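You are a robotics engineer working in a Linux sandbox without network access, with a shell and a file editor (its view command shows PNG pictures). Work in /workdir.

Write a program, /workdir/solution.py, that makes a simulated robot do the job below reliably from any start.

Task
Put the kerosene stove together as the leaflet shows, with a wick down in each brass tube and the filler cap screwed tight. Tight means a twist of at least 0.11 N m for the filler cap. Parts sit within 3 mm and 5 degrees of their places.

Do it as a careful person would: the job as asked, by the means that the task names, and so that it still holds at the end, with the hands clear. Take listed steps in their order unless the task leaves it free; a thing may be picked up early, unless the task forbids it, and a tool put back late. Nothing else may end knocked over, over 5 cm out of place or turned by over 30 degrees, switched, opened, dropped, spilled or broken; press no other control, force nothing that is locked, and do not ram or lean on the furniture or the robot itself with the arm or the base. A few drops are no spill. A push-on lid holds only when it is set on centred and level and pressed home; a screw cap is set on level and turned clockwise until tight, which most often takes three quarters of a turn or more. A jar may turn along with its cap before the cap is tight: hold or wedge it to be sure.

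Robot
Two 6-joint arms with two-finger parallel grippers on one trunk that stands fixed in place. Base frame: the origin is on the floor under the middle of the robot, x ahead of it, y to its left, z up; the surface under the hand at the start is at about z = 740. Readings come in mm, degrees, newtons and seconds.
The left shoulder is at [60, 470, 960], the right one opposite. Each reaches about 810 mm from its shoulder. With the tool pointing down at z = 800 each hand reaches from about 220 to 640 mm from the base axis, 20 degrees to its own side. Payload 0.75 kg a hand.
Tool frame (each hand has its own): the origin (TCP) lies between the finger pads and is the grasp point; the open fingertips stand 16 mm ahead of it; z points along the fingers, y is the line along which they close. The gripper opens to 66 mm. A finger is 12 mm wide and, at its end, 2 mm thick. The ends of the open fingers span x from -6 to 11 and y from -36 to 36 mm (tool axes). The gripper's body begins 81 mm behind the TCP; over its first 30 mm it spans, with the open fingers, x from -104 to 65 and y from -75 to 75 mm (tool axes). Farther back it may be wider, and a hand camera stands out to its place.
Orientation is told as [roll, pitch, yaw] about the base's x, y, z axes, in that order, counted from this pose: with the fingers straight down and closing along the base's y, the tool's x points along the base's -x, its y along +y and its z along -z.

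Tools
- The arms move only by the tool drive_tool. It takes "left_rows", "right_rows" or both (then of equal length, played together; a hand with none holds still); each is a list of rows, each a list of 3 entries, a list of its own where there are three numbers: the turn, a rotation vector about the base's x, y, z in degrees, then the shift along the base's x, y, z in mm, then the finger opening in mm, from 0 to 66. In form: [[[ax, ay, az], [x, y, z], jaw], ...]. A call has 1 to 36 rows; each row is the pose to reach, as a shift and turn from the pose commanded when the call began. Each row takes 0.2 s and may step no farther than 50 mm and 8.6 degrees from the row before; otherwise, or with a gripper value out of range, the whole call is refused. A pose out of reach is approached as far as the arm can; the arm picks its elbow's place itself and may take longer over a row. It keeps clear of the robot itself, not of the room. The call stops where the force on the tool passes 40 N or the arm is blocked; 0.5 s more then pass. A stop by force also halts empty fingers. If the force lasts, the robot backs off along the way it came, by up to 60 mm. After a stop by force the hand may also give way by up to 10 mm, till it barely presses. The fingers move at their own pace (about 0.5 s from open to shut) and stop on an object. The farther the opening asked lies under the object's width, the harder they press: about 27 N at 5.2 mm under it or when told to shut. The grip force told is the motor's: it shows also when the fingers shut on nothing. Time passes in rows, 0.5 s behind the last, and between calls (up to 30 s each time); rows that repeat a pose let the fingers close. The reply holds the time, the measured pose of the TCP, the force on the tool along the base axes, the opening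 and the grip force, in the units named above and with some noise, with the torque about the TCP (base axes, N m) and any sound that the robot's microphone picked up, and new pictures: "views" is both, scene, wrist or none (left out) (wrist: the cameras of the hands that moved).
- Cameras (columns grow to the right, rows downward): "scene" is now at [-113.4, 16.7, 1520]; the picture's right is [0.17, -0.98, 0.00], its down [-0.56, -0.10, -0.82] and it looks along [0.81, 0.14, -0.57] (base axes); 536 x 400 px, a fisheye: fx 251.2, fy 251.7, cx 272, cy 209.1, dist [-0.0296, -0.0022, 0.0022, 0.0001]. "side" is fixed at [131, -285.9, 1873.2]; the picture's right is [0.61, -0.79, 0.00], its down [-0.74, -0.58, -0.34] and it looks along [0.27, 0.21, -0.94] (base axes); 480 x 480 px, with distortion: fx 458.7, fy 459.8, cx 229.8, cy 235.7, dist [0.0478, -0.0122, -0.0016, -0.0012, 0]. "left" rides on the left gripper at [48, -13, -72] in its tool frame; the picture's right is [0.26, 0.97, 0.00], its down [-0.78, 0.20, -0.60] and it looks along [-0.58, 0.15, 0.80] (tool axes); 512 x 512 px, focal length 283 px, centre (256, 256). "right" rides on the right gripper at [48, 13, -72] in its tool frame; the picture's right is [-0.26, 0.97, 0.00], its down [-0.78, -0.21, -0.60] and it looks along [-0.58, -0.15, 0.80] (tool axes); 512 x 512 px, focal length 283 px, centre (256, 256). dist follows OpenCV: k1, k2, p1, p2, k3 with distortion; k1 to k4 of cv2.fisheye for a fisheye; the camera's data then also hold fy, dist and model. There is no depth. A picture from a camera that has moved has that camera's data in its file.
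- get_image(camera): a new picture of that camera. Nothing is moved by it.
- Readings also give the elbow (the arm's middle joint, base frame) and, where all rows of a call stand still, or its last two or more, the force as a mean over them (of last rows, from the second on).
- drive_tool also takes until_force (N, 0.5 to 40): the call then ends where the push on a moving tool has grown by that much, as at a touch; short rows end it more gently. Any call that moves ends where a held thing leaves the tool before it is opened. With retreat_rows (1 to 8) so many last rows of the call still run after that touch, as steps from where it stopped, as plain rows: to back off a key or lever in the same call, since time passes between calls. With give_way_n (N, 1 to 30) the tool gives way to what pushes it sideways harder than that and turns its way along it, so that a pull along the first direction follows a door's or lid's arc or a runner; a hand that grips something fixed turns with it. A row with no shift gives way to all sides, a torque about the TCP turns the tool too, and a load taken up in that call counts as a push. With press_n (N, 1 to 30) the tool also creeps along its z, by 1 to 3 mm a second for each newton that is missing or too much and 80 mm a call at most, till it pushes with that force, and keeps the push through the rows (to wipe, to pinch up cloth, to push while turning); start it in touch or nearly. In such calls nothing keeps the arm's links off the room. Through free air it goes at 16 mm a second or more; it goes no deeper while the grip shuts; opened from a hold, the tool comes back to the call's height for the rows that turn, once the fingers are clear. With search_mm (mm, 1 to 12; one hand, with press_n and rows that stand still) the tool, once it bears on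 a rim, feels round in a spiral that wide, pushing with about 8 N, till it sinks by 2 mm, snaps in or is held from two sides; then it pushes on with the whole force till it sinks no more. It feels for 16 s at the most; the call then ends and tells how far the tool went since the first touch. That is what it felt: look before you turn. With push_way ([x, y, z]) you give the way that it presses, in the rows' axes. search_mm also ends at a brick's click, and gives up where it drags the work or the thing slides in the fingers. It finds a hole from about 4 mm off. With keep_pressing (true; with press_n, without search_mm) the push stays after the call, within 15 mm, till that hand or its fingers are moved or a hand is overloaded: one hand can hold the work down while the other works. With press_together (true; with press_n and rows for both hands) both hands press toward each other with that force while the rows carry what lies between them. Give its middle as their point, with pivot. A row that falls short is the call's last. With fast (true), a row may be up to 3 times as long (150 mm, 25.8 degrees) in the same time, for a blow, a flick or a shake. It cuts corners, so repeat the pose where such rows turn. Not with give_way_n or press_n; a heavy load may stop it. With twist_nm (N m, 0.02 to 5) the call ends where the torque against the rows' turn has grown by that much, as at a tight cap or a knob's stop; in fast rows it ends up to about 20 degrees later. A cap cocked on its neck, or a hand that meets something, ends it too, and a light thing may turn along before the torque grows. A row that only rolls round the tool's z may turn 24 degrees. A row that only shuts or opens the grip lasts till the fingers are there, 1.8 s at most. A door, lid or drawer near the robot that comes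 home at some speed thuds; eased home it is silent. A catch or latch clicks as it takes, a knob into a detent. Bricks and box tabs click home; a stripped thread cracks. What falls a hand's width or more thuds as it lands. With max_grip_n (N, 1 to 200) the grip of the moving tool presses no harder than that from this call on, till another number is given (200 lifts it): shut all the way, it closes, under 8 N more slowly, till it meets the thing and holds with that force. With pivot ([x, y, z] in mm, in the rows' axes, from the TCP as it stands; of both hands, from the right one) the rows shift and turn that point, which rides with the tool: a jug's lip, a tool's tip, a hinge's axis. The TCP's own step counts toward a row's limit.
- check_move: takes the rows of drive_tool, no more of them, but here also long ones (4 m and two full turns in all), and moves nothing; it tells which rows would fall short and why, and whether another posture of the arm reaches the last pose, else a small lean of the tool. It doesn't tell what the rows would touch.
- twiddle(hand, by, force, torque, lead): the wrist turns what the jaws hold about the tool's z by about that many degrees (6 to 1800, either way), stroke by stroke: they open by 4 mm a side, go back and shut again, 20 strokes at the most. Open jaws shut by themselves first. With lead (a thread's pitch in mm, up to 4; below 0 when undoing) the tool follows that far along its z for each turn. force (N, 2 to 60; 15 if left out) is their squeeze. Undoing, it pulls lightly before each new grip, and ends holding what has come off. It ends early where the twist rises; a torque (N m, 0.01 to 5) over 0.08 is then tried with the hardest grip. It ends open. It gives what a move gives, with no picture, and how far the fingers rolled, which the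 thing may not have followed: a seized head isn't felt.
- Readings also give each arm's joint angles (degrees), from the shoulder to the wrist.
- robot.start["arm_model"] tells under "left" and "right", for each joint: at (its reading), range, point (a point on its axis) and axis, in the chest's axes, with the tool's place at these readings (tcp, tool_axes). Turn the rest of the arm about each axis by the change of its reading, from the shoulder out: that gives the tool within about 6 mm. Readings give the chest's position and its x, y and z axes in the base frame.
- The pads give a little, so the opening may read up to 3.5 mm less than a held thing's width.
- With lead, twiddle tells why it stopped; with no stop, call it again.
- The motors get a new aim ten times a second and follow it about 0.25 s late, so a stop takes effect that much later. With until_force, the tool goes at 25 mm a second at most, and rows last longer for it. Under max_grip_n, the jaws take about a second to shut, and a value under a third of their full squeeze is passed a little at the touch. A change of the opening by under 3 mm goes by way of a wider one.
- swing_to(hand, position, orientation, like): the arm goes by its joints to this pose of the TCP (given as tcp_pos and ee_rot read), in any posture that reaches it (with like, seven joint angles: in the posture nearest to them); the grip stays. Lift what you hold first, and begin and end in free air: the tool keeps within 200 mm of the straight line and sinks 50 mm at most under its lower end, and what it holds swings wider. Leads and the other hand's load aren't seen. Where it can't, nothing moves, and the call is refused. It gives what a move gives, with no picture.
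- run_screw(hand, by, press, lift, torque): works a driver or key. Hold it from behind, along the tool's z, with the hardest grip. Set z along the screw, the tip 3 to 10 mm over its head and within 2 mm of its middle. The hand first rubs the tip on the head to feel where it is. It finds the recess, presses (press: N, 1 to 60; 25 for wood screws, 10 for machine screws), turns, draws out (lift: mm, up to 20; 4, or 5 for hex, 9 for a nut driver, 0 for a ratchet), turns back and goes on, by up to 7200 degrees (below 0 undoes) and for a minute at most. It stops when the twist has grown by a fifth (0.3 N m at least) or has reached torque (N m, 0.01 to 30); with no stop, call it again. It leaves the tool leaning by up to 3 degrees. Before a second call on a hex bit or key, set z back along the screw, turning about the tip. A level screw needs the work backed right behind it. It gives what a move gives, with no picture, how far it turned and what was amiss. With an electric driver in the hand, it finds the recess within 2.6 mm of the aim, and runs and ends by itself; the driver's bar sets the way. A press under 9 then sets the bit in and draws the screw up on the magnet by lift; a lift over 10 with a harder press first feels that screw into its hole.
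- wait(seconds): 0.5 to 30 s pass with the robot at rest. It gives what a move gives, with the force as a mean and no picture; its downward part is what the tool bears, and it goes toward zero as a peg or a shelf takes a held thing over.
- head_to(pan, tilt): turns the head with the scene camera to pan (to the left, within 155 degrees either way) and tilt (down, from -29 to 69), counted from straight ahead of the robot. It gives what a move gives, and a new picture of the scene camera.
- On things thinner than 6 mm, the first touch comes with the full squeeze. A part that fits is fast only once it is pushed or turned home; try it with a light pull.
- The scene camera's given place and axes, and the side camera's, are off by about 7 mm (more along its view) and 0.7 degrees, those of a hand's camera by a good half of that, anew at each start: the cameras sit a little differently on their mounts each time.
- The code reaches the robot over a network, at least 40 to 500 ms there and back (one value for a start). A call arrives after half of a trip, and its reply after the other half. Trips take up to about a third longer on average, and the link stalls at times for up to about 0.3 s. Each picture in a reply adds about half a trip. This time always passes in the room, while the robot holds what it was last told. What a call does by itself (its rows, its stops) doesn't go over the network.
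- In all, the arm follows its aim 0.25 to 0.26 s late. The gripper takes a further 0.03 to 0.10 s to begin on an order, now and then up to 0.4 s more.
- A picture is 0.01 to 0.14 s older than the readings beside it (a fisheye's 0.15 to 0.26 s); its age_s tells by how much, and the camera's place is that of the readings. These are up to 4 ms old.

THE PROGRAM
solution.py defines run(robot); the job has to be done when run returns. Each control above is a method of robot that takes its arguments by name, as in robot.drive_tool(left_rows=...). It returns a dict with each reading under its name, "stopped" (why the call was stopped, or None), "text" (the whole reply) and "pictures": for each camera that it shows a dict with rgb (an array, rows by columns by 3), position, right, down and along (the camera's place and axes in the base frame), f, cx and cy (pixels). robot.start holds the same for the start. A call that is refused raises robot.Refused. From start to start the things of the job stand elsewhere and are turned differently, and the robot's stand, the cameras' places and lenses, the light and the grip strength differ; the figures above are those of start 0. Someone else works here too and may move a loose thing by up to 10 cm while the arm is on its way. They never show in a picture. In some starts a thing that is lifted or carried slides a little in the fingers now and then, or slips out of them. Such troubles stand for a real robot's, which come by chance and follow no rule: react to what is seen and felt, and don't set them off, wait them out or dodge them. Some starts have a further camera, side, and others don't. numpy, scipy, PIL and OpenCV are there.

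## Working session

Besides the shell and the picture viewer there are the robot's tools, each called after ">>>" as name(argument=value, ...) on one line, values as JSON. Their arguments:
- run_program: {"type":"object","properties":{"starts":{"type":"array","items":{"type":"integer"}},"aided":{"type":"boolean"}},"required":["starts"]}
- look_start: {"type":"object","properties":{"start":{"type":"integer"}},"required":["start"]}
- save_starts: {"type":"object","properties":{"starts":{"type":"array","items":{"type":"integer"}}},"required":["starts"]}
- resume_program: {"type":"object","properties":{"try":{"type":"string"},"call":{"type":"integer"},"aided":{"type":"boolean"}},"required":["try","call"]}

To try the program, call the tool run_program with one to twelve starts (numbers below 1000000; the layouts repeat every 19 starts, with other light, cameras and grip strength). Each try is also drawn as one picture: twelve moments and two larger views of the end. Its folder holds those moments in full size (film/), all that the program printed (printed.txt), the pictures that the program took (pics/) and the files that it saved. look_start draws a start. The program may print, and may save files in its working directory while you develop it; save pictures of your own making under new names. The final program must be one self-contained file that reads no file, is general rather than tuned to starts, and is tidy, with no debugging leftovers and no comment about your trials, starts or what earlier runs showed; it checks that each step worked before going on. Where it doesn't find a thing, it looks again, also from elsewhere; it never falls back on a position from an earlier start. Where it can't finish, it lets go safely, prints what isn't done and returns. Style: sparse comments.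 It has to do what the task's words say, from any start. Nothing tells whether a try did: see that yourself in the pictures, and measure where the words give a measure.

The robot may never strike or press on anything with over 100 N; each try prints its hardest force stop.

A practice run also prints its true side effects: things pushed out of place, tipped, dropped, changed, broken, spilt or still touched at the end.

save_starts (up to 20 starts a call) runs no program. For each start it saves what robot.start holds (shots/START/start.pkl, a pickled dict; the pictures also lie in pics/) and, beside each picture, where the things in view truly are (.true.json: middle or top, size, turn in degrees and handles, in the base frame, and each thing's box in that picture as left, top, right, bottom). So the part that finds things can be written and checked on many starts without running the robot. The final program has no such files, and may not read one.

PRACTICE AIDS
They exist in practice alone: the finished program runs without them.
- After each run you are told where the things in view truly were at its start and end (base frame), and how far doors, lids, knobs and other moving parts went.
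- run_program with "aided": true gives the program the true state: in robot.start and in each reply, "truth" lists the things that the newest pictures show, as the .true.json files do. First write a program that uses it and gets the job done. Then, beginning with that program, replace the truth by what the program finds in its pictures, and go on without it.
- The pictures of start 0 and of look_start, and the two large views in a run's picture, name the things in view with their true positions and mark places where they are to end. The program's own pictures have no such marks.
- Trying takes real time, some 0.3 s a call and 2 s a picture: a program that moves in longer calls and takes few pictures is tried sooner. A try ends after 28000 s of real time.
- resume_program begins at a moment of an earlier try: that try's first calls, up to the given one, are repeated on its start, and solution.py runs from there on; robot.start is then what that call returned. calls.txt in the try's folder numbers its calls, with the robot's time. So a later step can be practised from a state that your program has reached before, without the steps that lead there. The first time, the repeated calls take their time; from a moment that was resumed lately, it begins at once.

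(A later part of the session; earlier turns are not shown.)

>>> run_program(starts=[307,308,309,310,311,312,313,314,315,316,317,318])

```text
start 307: the program ran to its end; ended at 1639 s after 612 calls; force stops 0; side effects: none; picture: runs/035_start307/film.png
truly, at the start (base frame, mm): stove tank middle [545.0, -99.0, 841.0], turned -86.0 degrees; stove wick middle [352.0, 142.0, 774.0], turned -108.0 degrees; stove wick middle [340.0, 108.0, 774.0], turned -108.0 degrees; stove wick middle [329.0, 74.0, 774.0], turned -108.0 degrees; stove wick middle [389.0, 130.0, 774.0], turned -108.0 degrees; stove wick middle [378.0, 96.0, 774.0], turned -108.0 degrees; stove wick middle [367.0, 62.0, 774.0], turned -108.0 degrees; narrow pierced sleeve middle [362.0, -192.0, 776.0], turned 170.0 degrees; wide pierced sleeve middle [463.0, 316.0, 778.0], turned -102.0 degrees; heat shield middle [583.0, 144.0, 786.0], turned -8.0 degrees; pan support middle [523.0, -413.0, 751.0], turned 35.0 degrees; filler cap middle [368.0, 235.0, 748.0], turned 52.0 degrees; wick block middle [359.0, 102.0, 753.0], turned -108.0 degrees
truly, at the end (base frame, mm): stove tank middle [542.0, -100.0, 841.0], turned -86.0 degrees; stove wick middle [540.0, -66.0, 840.0], turned -139.0 degrees; stove wick middle [511.0, -85.0, 840.0], turned -126.0 degrees; stove wick middle [513.0, -119.0, 840.0], turned -116.0 degrees; stove wick middle [570.0, -81.0, 840.0], turned -146.0 degrees; stove wick middle [573.0, -115.0, 840.0], turned -138.0 degrees; stove wick middle [544.0, -134.0, 840.0], turned -137.0 degrees; narrow pierced sleeve middle [542.0, -100.0, 868.0], turned 124.0 degrees; wide pierced sleeve middle [541.0, -100.0, 870.0], turned 89.0 degrees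; heat shield middle [541.0, -100.0, 878.0], turned -105.0 degrees; pan support middle [534.0, -90.0, 941.0], turned 34.0 degrees; filler cap middle [450.0, -107.0, 807.0], turned -35.0 degrees; tube cap middle [394.0, 486.0, 755.0], turned -90.0 degrees; steaming tube middle [505.0, 560.0, 802.0], turned -90.0 degrees; tube cap middle [382.0, 578.0, 755.0], turned -90.0 degrees; tube cap middle [370.0, 670.0, 755.0], turned -90.0 degrees
The stove is put together.

start 308: the program ran to its end; ended at 1422 s after 578 calls; force stops 0; side effects: none; picture: runs/035_start308/film.png
truly, at the start (base frame, mm): stove tank middle [524.0, -48.0, 841.0], turned 165.0 degrees; stove wick middle [352.0, 218.0, 774.0], turned -95.0 degrees; stove wick middle [349.0, 182.0, 774.0], turned -95.0 degrees; stove wick middle [346.0, 146.0, 774.0], turned -95.0 degrees; stove wick middle [392.0, 215.0, 774.0], turned -95.0 degrees; stove wick middle [389.0, 179.0, 774.0], turned -95.0 degrees; stove wick middle [386.0, 143.0, 774.0], turned -95.0 degrees; narrow pierced sleeve middle [361.0, -284.0, 776.0], turned -171.0 degrees; wide pierced sleeve middle [555.0, 428.0, 778.0], turned -7.0 degrees; heat shield middle [543.0, 221.0, 786.0], turned 123.0 degrees; pan support middle [533.0, -336.0, 751.0], turned 158.0 degrees; filler cap middle [323.0, -157.0, 748.0], turned 21.0 degrees; wick block middle [369.0, 180.0, 753.0], turned -95.0 degrees; tube cap middle [394.0, 536.0, 755.0], turned -90.0 degrees; steaming tube middle [505.0, 610.0, 802.0], turned -90.0 degrees; steaming tube middle [610.0, 580.0, 802.0], turned -90.0 degrees
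truly, at the end (base frame, mm): stove tank middle [466.0, 12.0, 841.0], turned 171.0 degrees; stove wick middle [478.0, -19.0, 840.0], turned -49.0 degrees; stove wick middle [453.0, 43.0, 840.0], turned -80.0 degrees; stove wick middle [499.0, 7.0, 840.0], turned -60.0 degrees; stove wick middle [432.0, 18.0, 840.0], turned -99.0 degrees; stove wick middle [444.0, -15.0, 840.0], turned -59.0 degrees; stove wick middle [487.0, 39.0, 840.0], turned -61.0 degrees; narrow pierced sleeve middle [465.0, 12.0, 868.0], turned 170.0 degrees; wide pierced sleeve middle [465.0, 12.0, 870.0], turned -92.0 degrees; heat shield middle [465.0, 12.0, 878.0], turned 134.0 degrees; pan support middle [463.0, -1.0, 941.0], turned 171.0 degrees; filler cap middle [480.0, 103.0, 807.0], turned 28.0 degrees; tube cap middle [394.0, 536.0, 755.0], turned -90.0 degrees; steaming tube middle [505.0, 610.0, 802.0], turned -90.0 degrees; tube cap middle [382.0, 628.0, 755.0], turned -90.0 degrees; tube cap middle [370.0, 720.0, 755.0], turned -90.0 degrees
The stove is put together.

start 309: the program ran to its end; ended at 1469 s after 598 calls; force stops 0; side effects: none; picture: runs/035_start309/film.png
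truly, at the start (base frame, mm): stove tank middle [463.0, -77.0, 841.0], turned -91.0 degrees; stove wick middle [295.0, 216.0, 774.0], turned -75.0 degrees; stove wick middle [304.0, 181.0, 774.0], turned -75.0 degrees; stove wick middle [314.0, 146.0, 774.0], turned -75.0 degrees; stove wick middle [334.0, 226.0, 774.0], turned -75.0 degrees; stove wick middle [343.0, 191.0, 774.0], turned -75.0 degrees; stove wick middle [352.0, 156.0, 774.0], turned -75.0 degrees; narrow pierced sleeve middle [290.0, -87.0, 776.0], turned 165.0 degrees; wide pierced sleeve middle [519.0, 331.0, 778.0], turned 11.0 degrees; heat shield middle [553.0, 129.0, 786.0], turned -94.0 degrees; pan support middle [487.0, -348.0, 751.0], turned 166.0 degrees; filler cap middle [303.0, 83.0, 748.0], turned -156.0 degrees; wick block middle [324.0, 186.0, 753.0], turned -75.0 degrees; tube cap middle [344.0, 486.0, 755.0], turned -90.0 degrees; steaming tube middle [455.0, 560.0, 802.0], turned -90.0 degrees; steaming tube middle [560.0, 530.0, 802.0], turned -90.0 degrees
truly, at the end (base frame, mm): stove tank middle [460.0, -80.0, 841.0], turned -90.0 degrees; stove wick middle [430.0, -62.0, 840.0], turned -81.0 degrees; stove wick middle [460.0, -46.0, 840.0], turned -50.0 degrees; stove wick middle [489.0, -63.0, 840.0], turned -100.0 degrees; stove wick middle [459.0, -113.0, 840.0], turned -40.0 degrees; stove wick middle [430.0, -96.0, 840.0], turned -133.0 degrees; stove wick middle [489.0, -97.0, 840.0], turned -50.0 degrees; narrow pierced sleeve middle [459.0, -80.0, 868.0], turned 141.0 degrees; wide pierced sleeve middle [459.0, -81.0, 870.0], turned 16.0 degrees; heat shield middle [459.0, -80.0, 878.0], turned -115.0 degrees; pan support middle [473.0, -80.0, 941.0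], turned -90.0 degrees; filler cap middle [368.0, -79.0, 807.0], turned 154.0 degrees; steaming tube middle [455.0, 560.0, 802.0], turned -90.0 degrees; tube cap middle [344.0, 486.0, 755.0], turned -90.0 degrees; tube cap middle [332.0, 578.0, 755.0], turned -90.0 degrees; tube cap middle [320.0, 670.0, 755.0], turned -90.0 degrees
The stove is put together.

start 310: the program ran to its end; ended at 1368 s after 510 calls; force stops 0; side effects: none; picture: runs/035_start310/film.png
truly, at the start (base frame, mm): stove tank middle [516.0, -168.0, 841.0], turned -63.0 degrees; stove wick middle [376.0, 97.0, 774.0], turned -92.0 degrees; stove wick middle [375.0, 61.0, 774.0], turned -92.0 degrees; stove wick middle [374.0, 25.0, 774.0], turned -92.0 degrees; stove wick middle [416.0, 96.0, 774.0], turned -92.0 degrees; stove wick middle [415.0, 60.0, 774.0], turned -92.0 degrees; stove wick middle [414.0, 24.0, 774.0], turned -92.0 degrees; narrow pierced sleeve middle [333.0, -386.0, 776.0], turned 78.0 degrees; wide pierced sleeve middle [381.0, 308.0, 778.0], turned -64.0 degrees; heat shield middle [539.0, 111.0, 786.0], turned -28.0 degrees; pan support middle [645.0, -459.0, 751.0], turned -85.0 degrees; filler cap middle [405.0, 186.0, 748.0], turned -143.0 degrees; wick block middle [395.0, 60.0, 753.0], turned -92.0 degrees; tube cap middle [394.0, 436.0, 755.0], turned -90.0 degrees
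truly, at the end (base frame, mm): stove tank middle [430.0, -133.0, 841.0], turned -64.0 degrees; stove wick middle [415.0, -102.0, 840.0], turned -104.0 degrees; stove wick middle [464.0, -135.0, 840.0], turned -115.0 degrees; stove wick middle [449.0, -104.0, 840.0], turned -104.0 degrees; stove wick middle [396.0, -130.0, 840.0], turned -143.0 degrees; stove wick middle [411.0, -161.0, 840.0], turned -114.0 degrees; stove wick middle [445.0, -163.0, 840.0], turned -104.0 degrees; narrow pierced sleeve middle [430.0, -132.0, 868.0], turned 105.0 degrees; wide pierced sleeve middle [562.0, -19.0, 778.0], turned -147.0 degrees; heat shield middle [539.0, 111.0, 786.0], turned -28.0 degrees; pan support middle [645.0, -459.0, 751.0], turned -85.0 degrees; filler cap middle [347.0, -173.0, 807.0], turned 103.0 degrees; tube cap middle [382.0, 528.0, 755.0], turned -90.0 degrees; steaming tube middle [505.0, 510.0, 802.0], turned -90.0 degrees; tube cap middle [394.0, 436.0, 755.0], turned -90.0 degrees; tube cap middle [370.0, 620.0, 755.0], turned -90.0 degrees
Trouble: the tank is out of reach
Trouble: the left arm was stopped: no clear way
Trouble: the left arm was stopped: no clear way
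Trouble: the left arm was stopped: no clear way
Trouble: the left arm was stopped: no clear way
Trouble: the left arm was stopped: no clear way
Trouble: the left arm was stopped: no clear way
Trouble: the left arm was stopped: no clear way
Trouble: the left arm was stopped: no clear way
Trouble: the left arm was stopped: no clear way
Not done: put in the wide sleeve; put in the heat shield; put in the pan support

start 311: the program ran to its end; ended at 1715 s after 662 calls; force stops 0; side effects: none; picture: runs/035_start311/film.png
truly, at the start (base frame, mm): stove tank middle [542.0, -93.0, 841.0], turned -84.0 degrees; stove wick middle [451.0, 235.0, 774.0], turned -117.0 degrees; stove wick middle [435.0, 203.0, 774.0], turned -117.0 degrees; stove wick middle [418.0, 171.0, 774.0], turned -117.0 degrees; stove wick middle [487.0, 217.0, 774.0], turned -117.0 degrees; stove wick middle [470.0, 185.0, 774.0], turned -117.0 degrees; stove wick middle [454.0, 153.0, 774.0], turned -117.0 degrees; narrow pierced sleeve middle [355.0, 40.0, 776.0], turned -27.0 degrees; wide pierced sleeve middle [635.0, 262.0, 778.0], turned 12.0 degrees; heat shield middle [610.0, 125.0, 786.0], turned -90.0 degrees; pan support middle [540.0, -354.0, 751.0], turned 18.0 degrees; filler cap middle [368.0, -210.0, 748.0], turned 116.0 degrees; wick block middle [452.0, 194.0, 753.0], turned -117.0 degrees; tube cap middle [394.0, 486.0, 755.0], turned -90.0 degrees; steaming tube middle [505.0, 560.0, 802.0], turned -90.0 degrees; steaming tube middle [610.0, 530.0, 802.0], turned -90.0 degrees
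truly, at the end (base frame, mm): stove tank middle [420.0, -6.0, 841.0], turned -96.0 degrees; stove wick middle [389.0, -20.0, 840.0], turned -74.0 degrees; stove wick middle [417.0, -40.0, 840.0], turned -164.0 degrees; stove wick middle [448.0, -26.0, 840.0], turned -33.0 degrees; stove wick middle [451.0, 8.0, 840.0], turned -125.0 degrees; narrow pierced sleeve middle [420.0, -7.0, 868.0], turned -4.0 degrees; wide pierced sleeve middle [420.0, -6.0, 870.0], turned -50.0 degrees; heat shield middle [419.0, -6.0, 878.0], turned -105.0 degrees; pan support middle [415.0, 5.0, 941.0], turned 24.0 degrees; filler cap middle [329.0, 4.0, 807.0], turned 46.0 degrees; tube cap middle [382.0, 578.0, 755.0], turned -90.0 degrees; tube cap middle [394.0, 486.0, 755.0], turned -90.0 degrees; steaming tube middle [505.0, 560.0, 802.0], turned -90.0 degrees; tube cap middle [370.0, 670.0, 755.0], turned -90.0 degrees; steaming tube middle [610.0, 530.0, 802.0], turned -90.0 degrees; steaming tube middle [600.0, 630.0, 802.0], turned -90.0 degrees
Trouble: the right arm was stopped: stopped in row 7 (right hand): the held thing left the tool; the commanded pose is now the measured one
Trouble: the filler cap does not sit in its place
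Trouble: the narrow sleeve does not go down into its place
Trouble: the left arm was stopped: stopped in row 13 (left hand): the held thing left the tool; the commanded pose is now the measured one
Trouble: the wide sleeve does not sit in its place
The stove is put together.

start 312: the program ran to its end; ended at 1466 s after 592 calls; force stops 0; side effects: none; picture: runs/035_start312/film.png
truly, at the start (base frame, mm): stove tank middle [481.0, -25.0, 841.0], turned -89.0 degrees; stove wick middle [322.0, 229.0, 774.0], turned -97.0 degrees; stove wick middle [317.0, 194.0, 774.0], turned -97.0 degrees; stove wick middle [313.0, 158.0, 774.0], turned -97.0 degrees; stove wick middle [361.0, 224.0, 774.0], turned -97.0 degrees; stove wick middle [357.0, 189.0, 774.0], turned -97.0 degrees; stove wick middle [353.0, 153.0, 774.0], turned -97.0 degrees; narrow pierced sleeve middle [286.0, -147.0, 776.0], turned 13.0 degrees; wide pierced sleeve middle [532.0, 336.0, 778.0], turned 98.0 degrees; heat shield middle [560.0, 175.0, 786.0], turned -90.0 degrees; pan support middle [484.0, -292.0, 751.0], turned 173.0 degrees; filler cap middle [272.0, -48.0, 748.0], turned 25.0 degrees; wick block middle [337.0, 191.0, 753.0], turned -97.0 degrees; tube cap middle [344.0, 536.0, 755.0], turned -90.0 degrees; steaming tube middle [455.0, 610.0, 802.0], turned -90.0 degrees; leaflet middle [739.0, -30.0, 873.0], turned -90.0 degrees
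truly, at the end (base frame, mm): stove tank middle [476.0, -28.0, 841.0], turned -87.0 degrees; stove wick middle [505.0, -10.0, 840.0], turned -27.0 degrees; stove wick middle [478.0, -62.0, 840.0], turned -59.0 degrees; stove wick middle [507.0, -43.0, 840.0], turned -146.0 degrees; stove wick middle [448.0, -46.0, 840.0], turned -77.0 degrees; stove wick middle [475.0, 6.0, 840.0], turned -50.0 degrees; stove wick middle [446.0, -12.0, 840.0], turned -79.0 degrees; narrow pierced sleeve middle [476.0, -28.0, 868.0], turned -44.0 degrees; wide pierced sleeve middle [475.0, -27.0, 870.0], turned 19.0 degrees; heat shield middle [475.0, -28.0, 878.0], turned -145.0 degrees; pan support middle [470.0, -40.0, 941.0], turned 153.0 degrees; filler cap middle [384.0, -32.0, 807.0], turned 132.0 degrees; steaming tube middle [455.0, 610.0, 802.0], turned -90.0 degrees; tube cap middle [344.0, 536.0, 755.0], turned -90.0 degrees; tube cap middle [332.0, 628.0, 755.0], turned -90.0 degrees; steaming tube middle [560.0, 580.0, 802.0], turned -90.0 degrees
Trouble: the right arm was stopped: stopped in row 8 (right hand): the held thing left the tool; the commanded pose is now the measured one
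Trouble: the pan support does not sit in its place
Trouble: the right arm was stopped: stopped in row 16 (right hand): the held thing left the tool; the commanded pose is now the measured one
Trouble: the pan support does not sit in its place
The stove is put together.

start 313: the program ran to its end; ended at 1526 s after 621 calls; force stops 0; side effects: none; picture: runs/035_start313/film.png
truly, at the start (base frame, mm): stove tank middle [501.0, -93.0, 841.0], turned -178.0 degrees; stove wick middle [404.0, 178.0, 774.0], turned -92.0 degrees; stove wick middle [403.0, 142.0, 774.0], turned -92.0 degrees; stove wick middle [401.0, 106.0, 774.0], turned -92.0 degrees; stove wick middle [444.0, 176.0, 774.0], turned -92.0 degrees; stove wick middle [443.0, 140.0, 774.0], turned -92.0 degrees; stove wick middle [441.0, 104.0, 774.0], turned -92.0 degrees; narrow pierced sleeve middle [317.0, 1.0, 776.0], turned -74.0 degrees; wide pierced sleeve middle [507.0, 351.0, 778.0], turned 158.0 degrees; heat shield middle [576.0, 160.0, 786.0], turned -86.0 degrees; pan support middle [572.0, -382.0, 751.0], turned -93.0 degrees; filler cap middle [449.0, 244.0, 748.0], turned -114.0 degrees; wick block middle [423.0, 141.0, 753.0], turned -92.0 degrees; tube cap middle [394.0, 486.0, 755.0], turned -90.0 degrees
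truly, at the end (base frame, mm): stove tank middle [501.0, -92.0, 841.0], turned -178.0 degrees; stove wick middle [483.0, -64.0, 840.0], turned -98.0 degrees; stove wick middle [535.0, -91.0, 840.0], turned -95.0 degrees; stove wick middle [467.0, -94.0, 840.0], turned -98.0 degrees; stove wick middle [517.0, -62.0, 840.0], turned -78.0 degrees; stove wick middle [486.0, -122.0, 840.0], turned -140.0 degrees; stove wick middle [519.0, -121.0, 840.0], turned -147.0 degrees; narrow pierced sleeve middle [500.0, -92.0, 868.0], turned -92.0 degrees; wide pierced sleeve middle [500.0, -93.0, 870.0], turned 122.0 degrees; heat shield middle [500.0, -93.0, 878.0], turned -55.0 degrees; pan support middle [511.0, -86.0, 941.0], turned -58.0 degrees; filler cap middle [498.0, 0.0, 807.0], turned -102.0 degrees; steaming tube middle [505.0, 560.0, 802.0], turned -90.0 degrees; tube cap middle [394.0, 486.0, 755.0], turned -90.0 degrees; tube cap middle [382.0, 578.0, 755.0], turned -90.0 degrees; tube cap middle [370.0, 670.0, 755.0], turned -90.0 degrees
Trouble: the pan support is not where it was
The stove is put together.

start 314: the program ran to its end; ended at 849 s after 290 calls; force stops 0; side effects: none; picture: runs/035_start314/film.png
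truly, at the start (base frame, mm): stove tank middle [525.0, -80.0, 841.0], turned -90.0 degrees; stove wick middle [349.0, 178.0, 774.0], turned -89.0 degrees; stove wick middle [349.0, 142.0, 774.0], turned -89.0 degrees; stove wick middle [350.0, 106.0, 774.0], turned -89.0 degrees; stove wick middle [389.0, 178.0, 774.0], turned -89.0 degrees; stove wick middle [389.0, 142.0, 774.0], turned -89.0 degrees; stove wick middle [390.0, 106.0, 774.0], turned -89.0 degrees; narrow pierced sleeve middle [323.0, -315.0, 776.0], turned 147.0 degrees; wide pierced sleeve middle [404.0, 299.0, 778.0], turned 52.0 degrees; heat shield middle [610.0, 125.0, 786.0], turned -90.0 degrees; pan support middle [488.0, -349.0, 751.0], turned -172.0 degrees; filler cap middle [463.0, 105.0, 748.0], turned 120.0 degrees; wick block middle [369.0, 142.0, 753.0], turned -89.0 degrees; tube cap middle [394.0, 486.0, 755.0], turned -90.0 degrees
truly, at the end (base frame, mm): stove tank middle [525.0, -80.0, 841.0], turned -90.0 degrees; stove wick middle [349.0, 178.0, 774.0], turned -89.0 degrees; stove wick middle [349.0, 142.0, 774.0], turned -89.0 degrees; stove wick middle [350.0, 106.0, 774.0], turned -89.0 degrees; stove wick middle [389.0, 178.0, 774.0], turned -89.0 degrees; stove wick middle [389.0, 142.0, 774.0], turned -89.0 degrees; stove wick middle [390.0, 106.0, 774.0], turned -89.0 degrees; narrow pierced sleeve middle [323.0, -315.0, 776.0], turned 147.0 degrees; wide pierced sleeve middle [404.0, 299.0, 778.0], turned 52.0 degrees; heat shield middle [610.0, 125.0, 786.0], turned -90.0 degrees; pan support middle [488.0, -349.0, 751.0], turned -172.0 degrees; filler cap middle [343.0, -45.0, 748.0], turned -30.0 degrees; steaming tube middle [505.0, 560.0, 802.0],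 turned -90.0 degrees; tube cap middle [394.0, 486.0, 755.0], turned -90.0 degrees; tube cap middle [382.0, 578.0, 755.0], turned -90.0 degrees; tube cap middle [370.0, 670.0, 755.0], turned -90.0 degrees
Trouble: the left arm was stopped: stopped in row 9 (left hand): the held thing left the tool; the commanded pose is now the measured one
Trouble: the filler cap does not sit in its place
Trouble: the filler cap does not go down into its place
Trouble: the filler cap does not go down into its place
Trouble: the filler cap does not go down into its place
Trouble: the filler cap does not go down into its place
Trouble: the filler cap does not go down into its place
Trouble: the filler cap does not go down into its place
Trouble: the filler cap does not go down into its place
Trouble: the filler cap does not go down into its place
Not done: screw the filler cap tight; put in the wicks; put in the narrow sleeve; put in the wide sleeve; put in the heat shield; put in the pan support

start 315: the program ran to its end; ended at 1458 s after 577 calls; force stops 0; side effects: none; picture: runs/035_start315/film.png
truly, at the start (base frame, mm): stove tank middle [497.0, 29.0, 841.0], turned -83.0 degrees; stove wick middle [299.0, 315.0, 774.0], turned -109.0 degrees; stove wick middle [288.0, 281.0, 774.0], turned -109.0 degrees; stove wick middle [276.0, 247.0, 774.0], turned -109.0 degrees; stove wick middle [337.0, 302.0, 774.0], turned -109.0 degrees; stove wick middle [325.0, 268.0, 774.0], turned -109.0 degrees; stove wick middle [314.0, 234.0, 774.0], turned -109.0 degrees; narrow pierced sleeve middle [301.0, -115.0, 776.0], turned -28.0 degrees; wide pierced sleeve middle [365.0, 475.0, 778.0], turned -72.0 degrees; heat shield middle [502.0, 270.0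, 786.0], turned 72.0 degrees; pan support middle [398.0, -280.0, 751.0], turned 1.0 degrees; filler cap middle [293.0, 57.0, 748.0], turned 42.0 degrees; wick block middle [306.0, 274.0, 753.0], turned -109.0 degrees; tube cap middle [344.0, 586.0, 755.0], turned -90.0 degrees; steaming tube middle [455.0, 660.0, 802.0], turned -90.0 degrees; steaming tube middle [560.0, 630.0, 802.0], turned -90.0 degrees
truly, at the end (base frame, mm): stove tank middle [495.0, 30.0, 841.0], turned -84.0 degrees; stove wick middle [468.0, 10.0, 840.0], turned -163.0 degrees; stove wick middle [492.0, 63.0, 840.0], turned -53.0 degrees; stove wick middle [499.0, -3.0, 840.0], turned -64.0 degrees; stove wick middle [465.0, 43.0, 840.0], turned -153.0 degrees; stove wick middle [523.0, 50.0, 840.0], turned -44.0 degrees; stove wick middle [527.0, 16.0, 840.0], turned -143.0 degrees; narrow pierced sleeve middle [495.0, 30.0, 868.0], turned -2.0 degrees; wide pierced sleeve middle [495.0, 30.0, 870.0], turned -160.0 degrees; heat shield middle [495.0, 29.0, 878.0], turned 66.0 degrees; pan support middle [490.0, 19.0, 941.0], turned 156.0 degrees; filler cap middle [404.0, 20.0, 807.0], turned 99.0 degrees; tube cap middle [344.0, 586.0, 755.0], turned -90.0 degrees; steaming tube middle [455.0, 660.0, 802.0], turned -90.0 degrees; tube cap middle [332.0, 678.0, 755.0], turned -90.0 degrees; steaming tube middle [560.0, 630.0, 802.0], turned -90.0 degrees
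The stove is put together.

start 316: the program ran to its end; ended at 1629 s after 619 calls; force stops 0; side effects: none; picture: runs/035_start316/film.png
truly, at the start (base frame, mm): stove tank middle [507.0, 18.0, 841.0], turned -87.0 degrees; stove wick middle [325.0, 324.0, 774.0], turned -89.0 degrees; stove wick middle [326.0, 288.0, 774.0], turned -89.0 degrees; stove wick middle [326.0, 252.0, 774.0], turned -89.0 degrees; stove wick middle [365.0, 324.0, 774.0], turned -89.0 degrees; stove wick middle [366.0, 288.0, 774.0], turned -89.0 degrees; stove wick middle [366.0, 253.0, 774.0], turned -89.0 degrees; narrow pierced sleeve middle [330.0, -78.0, 776.0], turned -95.0 degrees; wide pierced sleeve middle [522.0, 456.0, 778.0], turned -92.0 degrees; heat shield middle [515.0, 254.0, 786.0], turned -114.0 degrees; pan support middle [431.0, -249.0, 751.0], turned -168.0 degrees; filler cap middle [274.0, 187.0, 748.0], turned 153.0 degrees; wick block middle [346.0, 288.0, 753.0], turned -89.0 degrees; tube cap middle [344.0, 586.0, 755.0], turned -90.0 degrees; steaming tube middle [560.0, 630.0, 802.0], turned -90.0 degrees; steaming tube middle [455.0, 660.0, 802.0], turned -90.0 degrees
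truly, at the end (base frame, mm): stove tank middle [506.0, 18.0, 841.0], turned -89.0 degrees; stove wick middle [477.0, 0.0, 840.0], turned -62.0 degrees; stove wick middle [535.0, 35.0, 840.0], turned -111.0 degrees; stove wick middle [536.0, 1.0, 840.0], turned -71.0 degrees; stove wick middle [507.0, -16.0, 840.0], turned -64.0 degrees; stove wick middle [476.0, 34.0, 840.0], turned -114.0 degrees; stove wick middle [506.0, 52.0, 840.0], turned -39.0 degrees; narrow pierced sleeve middle [506.0, 19.0, 868.0], turned -63.0 degrees; wide pierced sleeve middle [505.0, 17.0, 870.0], turned -180.0 degrees; heat shield middle [505.0, 17.0, 878.0], turned 166.0 degrees; pan support middle [519.0, 19.0, 941.0], turned -89.0 degrees; filler cap middle [414.0, 16.0, 807.0], turned -115.0 degrees; tube cap middle [344.0, 586.0, 755.0], turned -90.0 degrees; steaming tube middle [455.0, 660.0, 802.0], turned -90.0 degrees; tube cap middle [332.0, 678.0, 755.0], turned -90.0 degrees; steaming tube middle [560.0, 630.0, 802.0], turned -90.0 degrees
Trouble: the left arm was stopped: stopped in row 17 (left hand): the held thing left the tool; the commanded pose is now the measured one
Trouble: the heat shield does not sit in its place
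The stove is put together.

start 317: the program ran to its end; ended at 1408 s after 582 calls; force stops 0; side effects: none; picture: runs/035_start317/film.png
truly, at the start (base frame, mm): stove tank middle [567.0, -18.0, 841.0], turned -93.0 degrees; stove wick middle [460.0, 269.0, 774.0], turned -127.0 degrees; stove wick middle [439.0, 240.0, 774.0], turned -127.0 degrees; stove wick middle [417.0, 211.0, 774.0], turned -127.0 degrees; stove wick middle [492.0, 245.0, 774.0], turned -127.0 degrees; stove wick middle [471.0, 216.0, 774.0], turned -127.0 degrees; stove wick middle [449.0, 187.0, 774.0], turned -127.0 degrees; narrow pierced sleeve middle [370.0, -254.0, 776.0], turned 67.0 degrees; wide pierced sleeve middle [469.0, 380.0, 778.0], turned -127.0 degrees; heat shield middle [619.0, 201.0, 786.0], turned 61.0 degrees; pan support middle [610.0, -279.0, 751.0], turned 10.0 degrees; filler cap middle [369.0, -19.0, 748.0], turned -100.0 degrees; wick block middle [455.0, 228.0, 753.0], turned -127.0 degrees; tube cap middle [444.0, 536.0, 755.0], turned -90.0 degrees; steaming tube middle [555.0, 610.0, 802.0], turned -90.0 degrees; tube cap middle [432.0, 628.0, 755.0], turned -90.0 degrees
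truly, at the end (base frame, mm): stove tank middle [448.0, -22.0, 841.0], turned -117.0 degrees; stove wick middle [466.0, -50.0, 840.0], turned 174.0 degrees; stove wick middle [413.0, -23.0, 840.0], turned 179.0 degrees; stove wick middle [429.0, 7.0, 840.0], turned -169.0 degrees; stove wick middle [432.0, -52.0, 840.0], turned -79.0 degrees; stove wick middle [464.0, 8.0, 840.0], turned -85.0 degrees; stove wick middle [482.0, -20.0, 840.0], turned -95.0 degrees; narrow pierced sleeve middle [448.0, -21.0, 868.0], turned 50.0 degrees; wide pierced sleeve middle [448.0, -21.0, 870.0], turned 162.0 degrees; heat shield middle [448.0, -21.0, 878.0], turned 74.0 degrees; pan support middle [447.0, -9.0, 941.0], turned 3.0 degrees; filler cap middle [366.0, 20.0, 807.0], turned -168.0 degrees; tube cap middle [444.0, 536.0, 755.0], turned -90.0 degrees; tube cap middle [432.0, 628.0, 755.0], turned -90.0 degrees; steaming tube middle [555.0, 610.0, 802.0], turned -90.0 degrees; tube cap middle [420.0, 720.0, 755.0], turned -90.0 degrees
The stove is put together.

start 318: the program ran to its end; ended at 1872 s after 602 calls; force stops 0; side effects: none; picture: runs/035_start318/film.png
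truly, at the start (base frame, mm): stove tank middle [451.0, -37.0, 841.0], turned -88.0 degrees; stove wick middle [303.0, 196.0, 774.0], turned -63.0 degrees; stove wick middle [320.0, 164.0, 774.0], turned -63.0 degrees; stove wick middle [336.0, 132.0, 774.0], turned -63.0 degrees; stove wick middle [339.0, 215.0, 774.0], turned -63.0 degrees; stove wick middle [355.0, 182.0, 774.0], turned -63.0 degrees; stove wick middle [372.0, 150.0, 774.0], turned -63.0 degrees; narrow pierced sleeve middle [283.0, -12.0, 776.0], turned 17.0 degrees; wide pierced sleeve middle [518.0, 328.0, 778.0], turned -12.0 degrees; heat shield middle [499.0, 187.0, 786.0], turned -88.0 degrees; pan support middle [479.0, -300.0, 751.0], turned 55.0 degrees; filler cap middle [284.0, 67.0, 748.0], turned 110.0 degrees; steaming tube middle [560.0, 580.0, 802.0], turned -90.0 degrees; tube cap middle [344.0, 536.0, 755.0], turned -90.0 degrees; steaming tube middle [455.0, 610.0, 802.0], turned -90.0 degrees; wick block middle [338.0, 173.0, 753.0], turned -63.0 degrees
truly, at the end (base frame, mm): stove tank middle [446.0, -39.0, 841.0], turned -88.0 degrees; stove wick middle [475.0, -20.0, 840.0], turned -68.0 degrees; stove wick middle [448.0, -72.0, 840.0], turned -39.0 degrees; stove wick middle [477.0, -54.0, 840.0], turned -98.0 degrees; stove wick middle [418.0, -57.0, 840.0], turned -49.0 degrees; stove wick middle [445.0, -5.0, 840.0], turned -27.0 degrees; stove wick middle [416.0, -23.0, 840.0], turned -52.0 degrees; narrow pierced sleeve middle [446.0, -39.0, 868.0], turned 8.0 degrees; wide pierced sleeve middle [445.0, -38.0, 870.0], turned -30.0 degrees; heat shield middle [447.0, -39.0, 878.0], turned -180.0 degrees; pan support middle [440.0, -50.0, 941.0], turned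 152.0 degrees; filler cap middle [354.0, -42.0, 807.0], turned 45.0 degrees; steaming tube middle [455.0, 610.0, 802.0], turned -90.0 degrees; tube cap middle [344.0, 536.0, 755.0], turned -90.0 degrees; tube cap middle [332.0, 628.0, 755.0], turned -90.0 degrees; steaming tube middle [560.0, 580.0, 802.0], turned -90.0 degrees
Trouble: the tank is not where it was
Trouble: the tank is not where it was
Trouble: the tank is not where it was
Trouble: the left arm was stopped: stopped in row 26 (left hand): the held thing left the tool; the commanded pose is now the measured one
Trouble: the heat shield does not sit in its place
The stove is put together.
```

View /workdir/runs/035_start310/film.png

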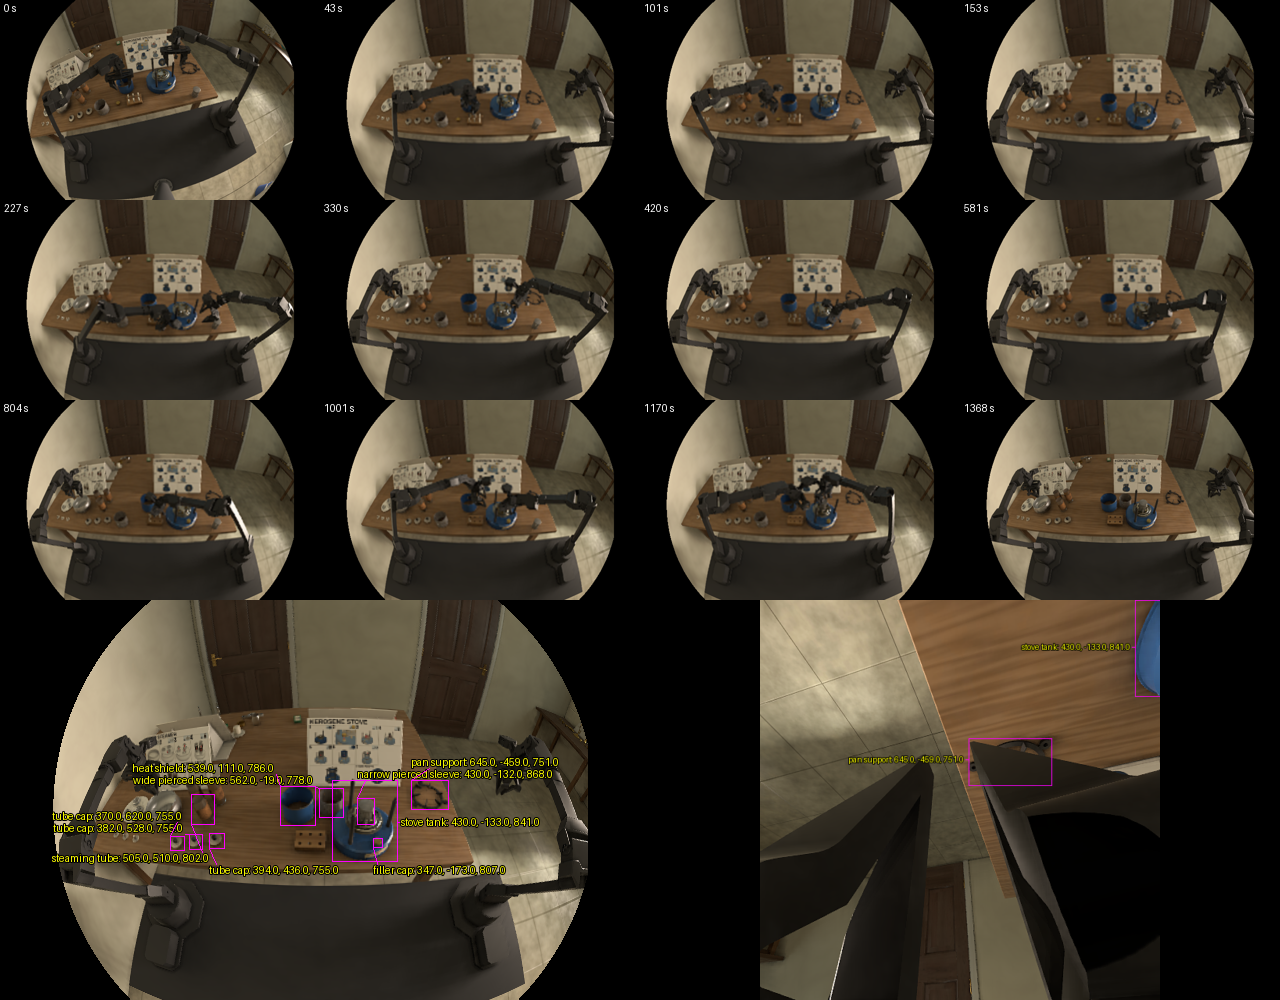

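View /workdir/runs/035_start314/film.png

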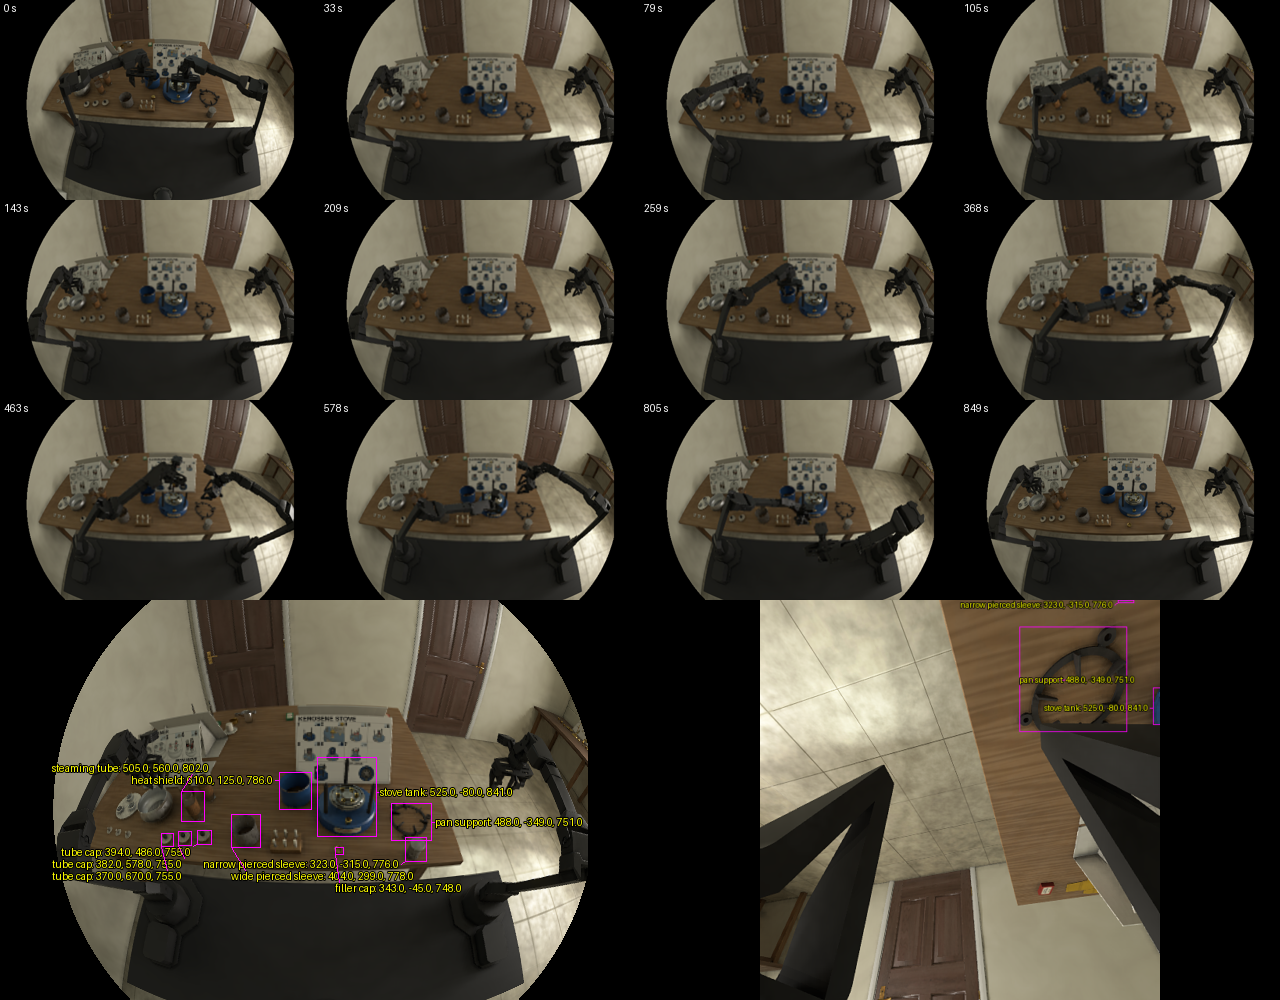

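```bash
cd /workdir; ls runs/035_start310 runs/035_start310/pics | head -30; tail -40 runs/035_start310/calls.txt | cut -c1-260; cat dev/trace.py; cat dev/lg.sh; cat dev/vv.py
```

```text
runs/035_start310:
calls.txt
film
film.png
pics
printed.txt
solution.py

runs/035_start310/pics:
000_left.json
000_left.png
000_right.json
000_right.png
000_scene.json
000_scene.png
000_side.json
000_side.png
006_scene.json
006_scene.png
009_right.json
009_right.png
014_left.json
014_left.png
017_left.json
017_left.png
022_right.json
022_right.png
026_left.json
026_left.png
030_right.json
471 1229.7 s head_to
472 1238.2 s drive_tool
473 1238.4 s get_image
474 1256.3 s drive_tool
475 1262.4 s drive_tool
476 1262.6 s get_image
477 1266.5 s drive_tool
478 1266.6 s get_image
479 1269.0 s drive_tool
480 1270.6 s drive_tool
481 1272.3 s drive_tool
482 1274.8 s drive_tool
483 1274.9 s get_image
484 1277.1 s drive_tool
485 1278.6 s drive_tool
486 1281.2 s drive_tool
487 1289.9 s drive_tool
488 1291.4 s drive_tool
489 1300.1 s drive_tool
490 1301.9 s drive_tool
491 1302.0 s get_image
492 1302.4 s get_image
493 1307.7 s drive_tool
494 1309.4 s drive_tool
495 1311.0 s drive_tool
496 1312.7 s drive_tool
497 1312.8 s get_image
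498 1313.1 s get_image
499 1318.3 s drive_tool
500 1320.0 s drive_tool
501 1321.6 s drive_tool
502 1323.5 s drive_tool
503 1323.6 s get_image
504 1324.0 s get_image
505 1328.4 s drive_tool
506 1330.5 s drive_tool
507 1336.2 s drive_tool
508 1342.2 s drive_tool
509 1362.5 s drive_tool
510 1368.4 s drive_tool
import time, traceback
np.set_printoptions(precision=1,suppress=True,linewidth=170)
NAMES={'stove tank':'tank','wick block':'block','filler cap':'cap','narrow pierced sleeve':'narrow','wide pierced sleeve':'wide','heat shield':'shield','pan support':'support'}
T0=time.time()
class Spy:
    def __init__(s,r): s.r=r; s.start=r.start; s.Refused=r.Refused; s.n=0; s.truth=r.start.get('truth'); s.last=r.start; s.seen={}
    def __getattr__(s,k):
        def f(**a):
            if time.time()-T0>3900: raise TimeoutError('practice limit')
            s.n+=1; o=getattr(s.r,k)(**a); s.last=o if 'left_force' in o else s.last
            if o.get('truth') and o.get('pictures'):
                s.truth=o['truth']
                for t in s.truth:
                    if t['name']=='stove wick':
                        if t['tilt']>20 and norm(np.subtract(t['centre'],s.seen.get('w',0)))>3: s.seen['w']=t['centre']; LOG('  TRUTH wick',t['centre'],t['yaw'],t['tilt'])
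                    elif t['name'] in NAMES:
                        c=np.array(t['centre']); old=s.seen.get(t['name'],(c,t['yaw'])); s.seen[t['name']]=(c,t['yaw'])
                        held=any(a.held is getattr(JOB[0],NAMES[t['name']]) for a in JOB[0].arms)
                        if norm(c-old[0])>12 and not held: LOG('  TRUTH moved',t['name'],old[0],c,old[1],t['yaw'],t['tilt'])
            if k!='get_image':
                if o.get('stopped'): LOG('  stopped:',o['stopped'][:150])
                for l in o['text'].split('\n'):
                    if any(w in l.lower() for w in('sound','reach','short','click','thud','crack','heard')): LOG('  text:',l[:200])
            return o
        return f
_log=open('log.txt','w'); SPY=[None]; JOB=[None]
def LOG(*a): print('[%d]'%SPY[0].n,*a,file=_log,flush=True)
def TRUTH(th):
    c=[t for t in SPY[0].truth or [] if t['name']=='stove wick' and th.name=='wick' or getattr(JOB[0],NAMES.get(t['name'],'x'),0) is th]
    if not c: return ''
    t=min(c,key=lambda t:norm(np.subtract(t['centre'],th.place)[:2])); return 'true %s y%s t%s z%s'%(t['centre'],t['yaw'],t['tilt'],t['foot_top_z'])
_match=World.accept; QUIET=[0]
def match(self,v,thing,f,*a,**k):
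    r=_match(self,v,thing,f,*a,**k)
    if QUIET[0]: return r
    LOG('  see %s %s %.2f/%.0f n%d'%(thing.name,'ok' if r else 'NO',f.score,f.surprise(),f.count),to_vector(inv(f.prior)@f.frame))
    _overlay(v,f,(0,255,0) if r else(0,0,255))
    return r
World.accept=match
def RD(a,k): return np.array(SPY[0].last[a.name+'_'+k])
def ST(a): return 'op %.1f grip %.0f F%s T%s'%(a.opening,RD(a,'grip_force'),RD(a,'force'),(100*RD(a,'torque')).round())
def _d(x):
    if isinstance(x,(Thing,Arm)): return x.name
    if isinstance(x,Choice): return '<%.2f %s t%.0f a%d>'%(x.cost,x.arm.name,180-lean(x.grip),x.angle) if x.arm else '<none>'
    if isinstance(x,np.ndarray): return str(x[:3,3] if x.shape==(4,4) else x) if x.size<17 else '..'
    if isinstance(x,(list,tuple)): return '['+' '.join(_d(y) for y in x)+']' if len(x)<4 else '[..]'
    return '%.1f'%x if isinstance(x,float) else str(x) if isinstance(x,(int,bool,str,type(None))) else '.'
def _wrap(cls,name,after=None,before=True):
    g=getattr(cls,name)
    def f(self,*a,**k):
        if before: LOG(name.upper(),*[_d(x) for x in a])
        try: r=g(self,*a,**k)
        except Trouble as e:
            if not hasattr(e,'told'): e.told=1; LOG('TROUBLE in',name,e)
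            raise
        if after: LOG('  =',name,after(self,r,*a))
        return r
    setattr(cls,name,f)
for _n in('take','set_in','set_aside','tow','screw','recover','find','calibrate','survey','set_right','withdraw'): _wrap(Job,_n)
_wrap(Job,'make_out',lambda W,r,th,p:'%s at %s -> %s lean %.0f axis %s %s'%(r,p,th.middle(th.pose()),lean(th.pose()),th.pose()[:3,2],TRUTH(th)),False)
_wrap(Job,'weigh',lambda W,r,th,tr:' '.join('%.2f/n%d'%(f.score,f.count) for f in r),False)
_wrap(Job,'recognize',lambda W,r,v,th,f:'%s %s y%.0f %s'%(r,th.place,bearing(th.pose()[:3,0]),TRUTH(th)),False)
_wrap(Job,'calibrate_mount',lambda W,r,v:'%s %s'%(r,W.belief.x[v[0].arm.mount]),False)
_wrap(Job,'gauge',lambda W,r,a,*_:'op %.1f F%s pad %s tilt %.1f lean %.1f %s %s'%(a.opening,RD(a,'force'),apply(inv(a.held.local()),PAD),180-lean(inv(a.held.local())),lean(a.held.pose()),a.held.place,TRUTH(a.held)),False)
_wrap(Job,'watch',lambda W,r,a,g:'%s t%.0f y%.0f'%(W.other(a).tool()[:3,3]-g[:3,3],180-lean(W.other(a).tool()),bearing(-W.other(a).tool()[:3,0])-bearing(-g[:3,0])),False)
_wrap(Job,'check_seat',lambda W,r,th,*_:TRUTH(th),False)
def _overlay(v,f,col):
    if getattr(v,'im',None) is None: v.im=(255*(np.clip(np.exp(v.picture.log)-10,0,255)[:,:,::-1]/255)**.75).astype(np.uint8); v.im=cv2.resize(v.im,None,fx=1.5,fy=1.5,interpolation=cv2.INTER_CUBIC)
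    rows=f.visible()
    if len(rows):
        for u in f.picture.trace(f.frame,rows)[0]: cv2.circle(v.im,tuple(int(x) for x in((u+.5)*1.5-.5)*16),12,col,-1,cv2.LINE_AA,4)
    cv2.putText(v.im,str(v.n),(5,20),0,.7,(0,255,255),2); cv2.imwrite('v%04d.jpg'%v.n,v.im,[1,80])
_weigh=Job.weigh
def weigh(W,th,trials):
    QUIET[0]=1
    try: fits=_weigh(W,th,trials)
    finally: QUIET[0]=0
    for f in fits:
        for v in trials[0][2]:
            if v.picture is f.picture: _overlay(v,f,(255,255,0))
    return fits
Job.weigh=weigh
_vi=View.__init__
def vinit(v,*a,**k): _vi(v,*a,**k); v.n=SPY[0].n
View.__init__=vinit
_sj=Arm.set_jaw
def set_jaw(a,o,**k): _sj(a,o,**k); LOG('  jaw',o,ST(a))
Arm.set_jaw=set_jaw
def run(robot):
    robot=SPY[0]=Spy(robot); W=JOB[0]=Job(robot); t=time.process_time()
    try: W.work()
    except Exception: LOG(traceback.format_exc()); print(traceback.format_exc()[-600:])
    LOG('END cpu %.0f turned %.0f'%(time.process_time()-t,W.turned),robot.last.get('clock'))
import pickle
_snaps=open('snaps.pkl','wb'); _view=World.view
def view(W,arm):
    v=_view(W,arm); o=W.arms+W.things
    pickle.dump(dict(n=SPY[0].n,arm=arm.name,x=W.belief.x.copy(),cov=W.belief.cov.astype(np.float64),truth=SPY[0].truth,arms=[(a.q,a.opening,o.index(a.held) if a.held else None) for a in W.arms],
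        seated=[(o.index(t),m) for t,m in W.seated.items()],corner=W.corner,extra=[(t.handled,t.heading) for t in W.things],bands=[(a.band,a.band_cov,a.aim,a.jaw,a.shoulder) for a in W.arms],bounds=(W.bounds,W.edge,W.turned,W.tight),
        things=[(o.index(t.carrier) if t.carrier else None,t.offset,t.known) for t in W.things]),_snaps); _snaps.flush(); return v
World.view=view
#!/bin/bash
# dev/lg.sh run from to
awk -v a=$2 -v b=$3 '{n=substr($1,2)+0; if(n>=a&&n<=b)print}' /workdir/runs/$1/log.txt | sed 's/  */ /g; s/\[ /[/g; s/-0\. /0 /g; s/ 0\. / 0 /g; s/-0\.\]/0]/g'
# python3 dev/vv.py run cols n n n ...  (overlay pictures; 'r12' = raw picture of call 12)
import sys,cv2,numpy as np,glob
run=sys.argv[1]; cols=int(sys.argv[2]); ims=[]
for n in sys.argv[3:]:
    crop=None
    if ':' in n: n,c=n.split(':'); crop=[int(x) for x in c.split(',')]
    im=cv2.imread(f'/workdir/runs/{run}/v{int(n):04d}.jpg')
    if crop: x,y,w=crop; im=im[y:y+w,x:x+w]
    s=min(1500//cols,640); ims.append(cv2.resize(im,(s,s),interpolation=cv2.INTER_AREA if im.shape[0]>s else cv2.INTER_CUBIC))
while len(ims)%cols: ims.append(0*ims[0])
cv2.imwrite('/workdir/tmp/m.png',np.vstack([np.hstack(ims[r:r+cols]) for r in range(0,len(ims),cols)]))
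```

```bash
cd /workdir && ls runs/035_start314/pics | grep png | tr '\n' ' '; echo; ls runs/035_start310/pics | grep png | tail -50 | tr '\n' ' '; cat runs/035_start314/pics/100_left.json 2>/dev/null | head -30; cat > dev/pv.py <<'E'
# python3 dev/pv.py run cols name[:x,y,w] ...  raw pictures
import sys,cv2,numpy as np,glob
run=sys.argv[1]; cols=int(sys.argv[2]); ims=[]
for n in sys.argv[3:]:
    crop=None
    if ':' in n: n,c=n.split(':'); crop=[int(x) for x in c.split(',')]
    f=glob.glob(f'/workdir/runs/{run}/pics/{int(n):03d}_*.png')[0]
    im=cv2.imread(f); im=(255*(im/255)**.75).astype(np.uint8)
    if crop: x,y,w=crop; im=im[y:y+w,x:x+w]
    s=min(1500//cols,640); im=cv2.resize(im,(s,s),interpolation=cv2.INTER_AREA if im.shape[0]>s else cv2.INTER_CUBIC)
    cv2.putText(im,f.split('/')[-1][:-4],(4,16),0,.55,(0,255,255),2); ims.append(im)
while len(ims)%cols: ims.append(0*ims[0])
cv2.imwrite('/workdir/tmp/m.png',np.vstack([np.hstack(ims[r:r+cols]) for r in range(0,len(ims),cols)]))
E
```

```text
000_left.png 000_right.png 000_scene.png 000_side.png 006_scene.png 009_right.png 014_left.png 017_left.png 021_right.png 026_left.png 032_right.png 037_left.png 041_right.png 044_right.png 047_right.png 049_right.png 053_left.png 056_left.png 058_left.png 061_left.png 064_left.png 066_left.png 072_left.png 082_right.png 085_right.png 087_right.png 091_scene.png 093_left.png 096_left.png 098_left.png 101_left.png 104_left.png 109_left.png 112_right.png 113_left.png 116_right.png 117_left.png 128_right.png 129_left.png 135_left.png 138_right.png 139_left.png 142_right.png 143_left.png 154_right.png 155_left.png 161_left.png 164_right.png 165_left.png 168_right.png 169_left.png 178_right.png 179_left.png 185_left.png 188_right.png 189_left.png 194_right.png 195_left.png 205_right.png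 206_left.png 212_left.png 215_right.png 216_left.png 221_right.png 222_left.png 230_right.png 231_left.png 237_left.png 240_right.png 241_left.png 247_right.png 248_left.png 258_right.png 259_left.png 265_left.png 268_right.png 269_left.png 272_right.png 273_left.png 284_right.png 285_left.png 291_left.png 294_right.png 295_left.png 300_right.png 301_left.png 312_right.png 313_left.png 319_right.png 320_left.png 324_right.png 325_left.png 330_right.png 331_left.png 
392_left.png 393_right.png 399_left.png 400_right.png 403_left.png 407_right.png 409_right.png 415_right.png 420_right.png 423_left.png 424_right.png 426_left.png 427_right.png 433_left.png 434_right.png 437_left.png 440_right.png 442_right.png 444_right.png 451_right.png 459_right.png 462_left.png 463_right.png 465_left.png 466_right.png 472_left.png 473_right.png 476_left.png 479_right.png 482_right.png 489_right.png 495_right.png 498_left.png 499_right.png 506_left.png 507_right.png 513_left.png 514_right.png 517_left.png 522_scene.png 524_right.png 527_left.png 529_left.png 534_left.png 543_right.png 544_left.png 549_right.png 550_left.png 555_right.png 556_left.png 
```

```bash
cd /workdir && python3 dev/pv.py 035_start314 4 72 85 93 96 98 104 112 113 116 117 128 129
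```

```text
(no output)
```

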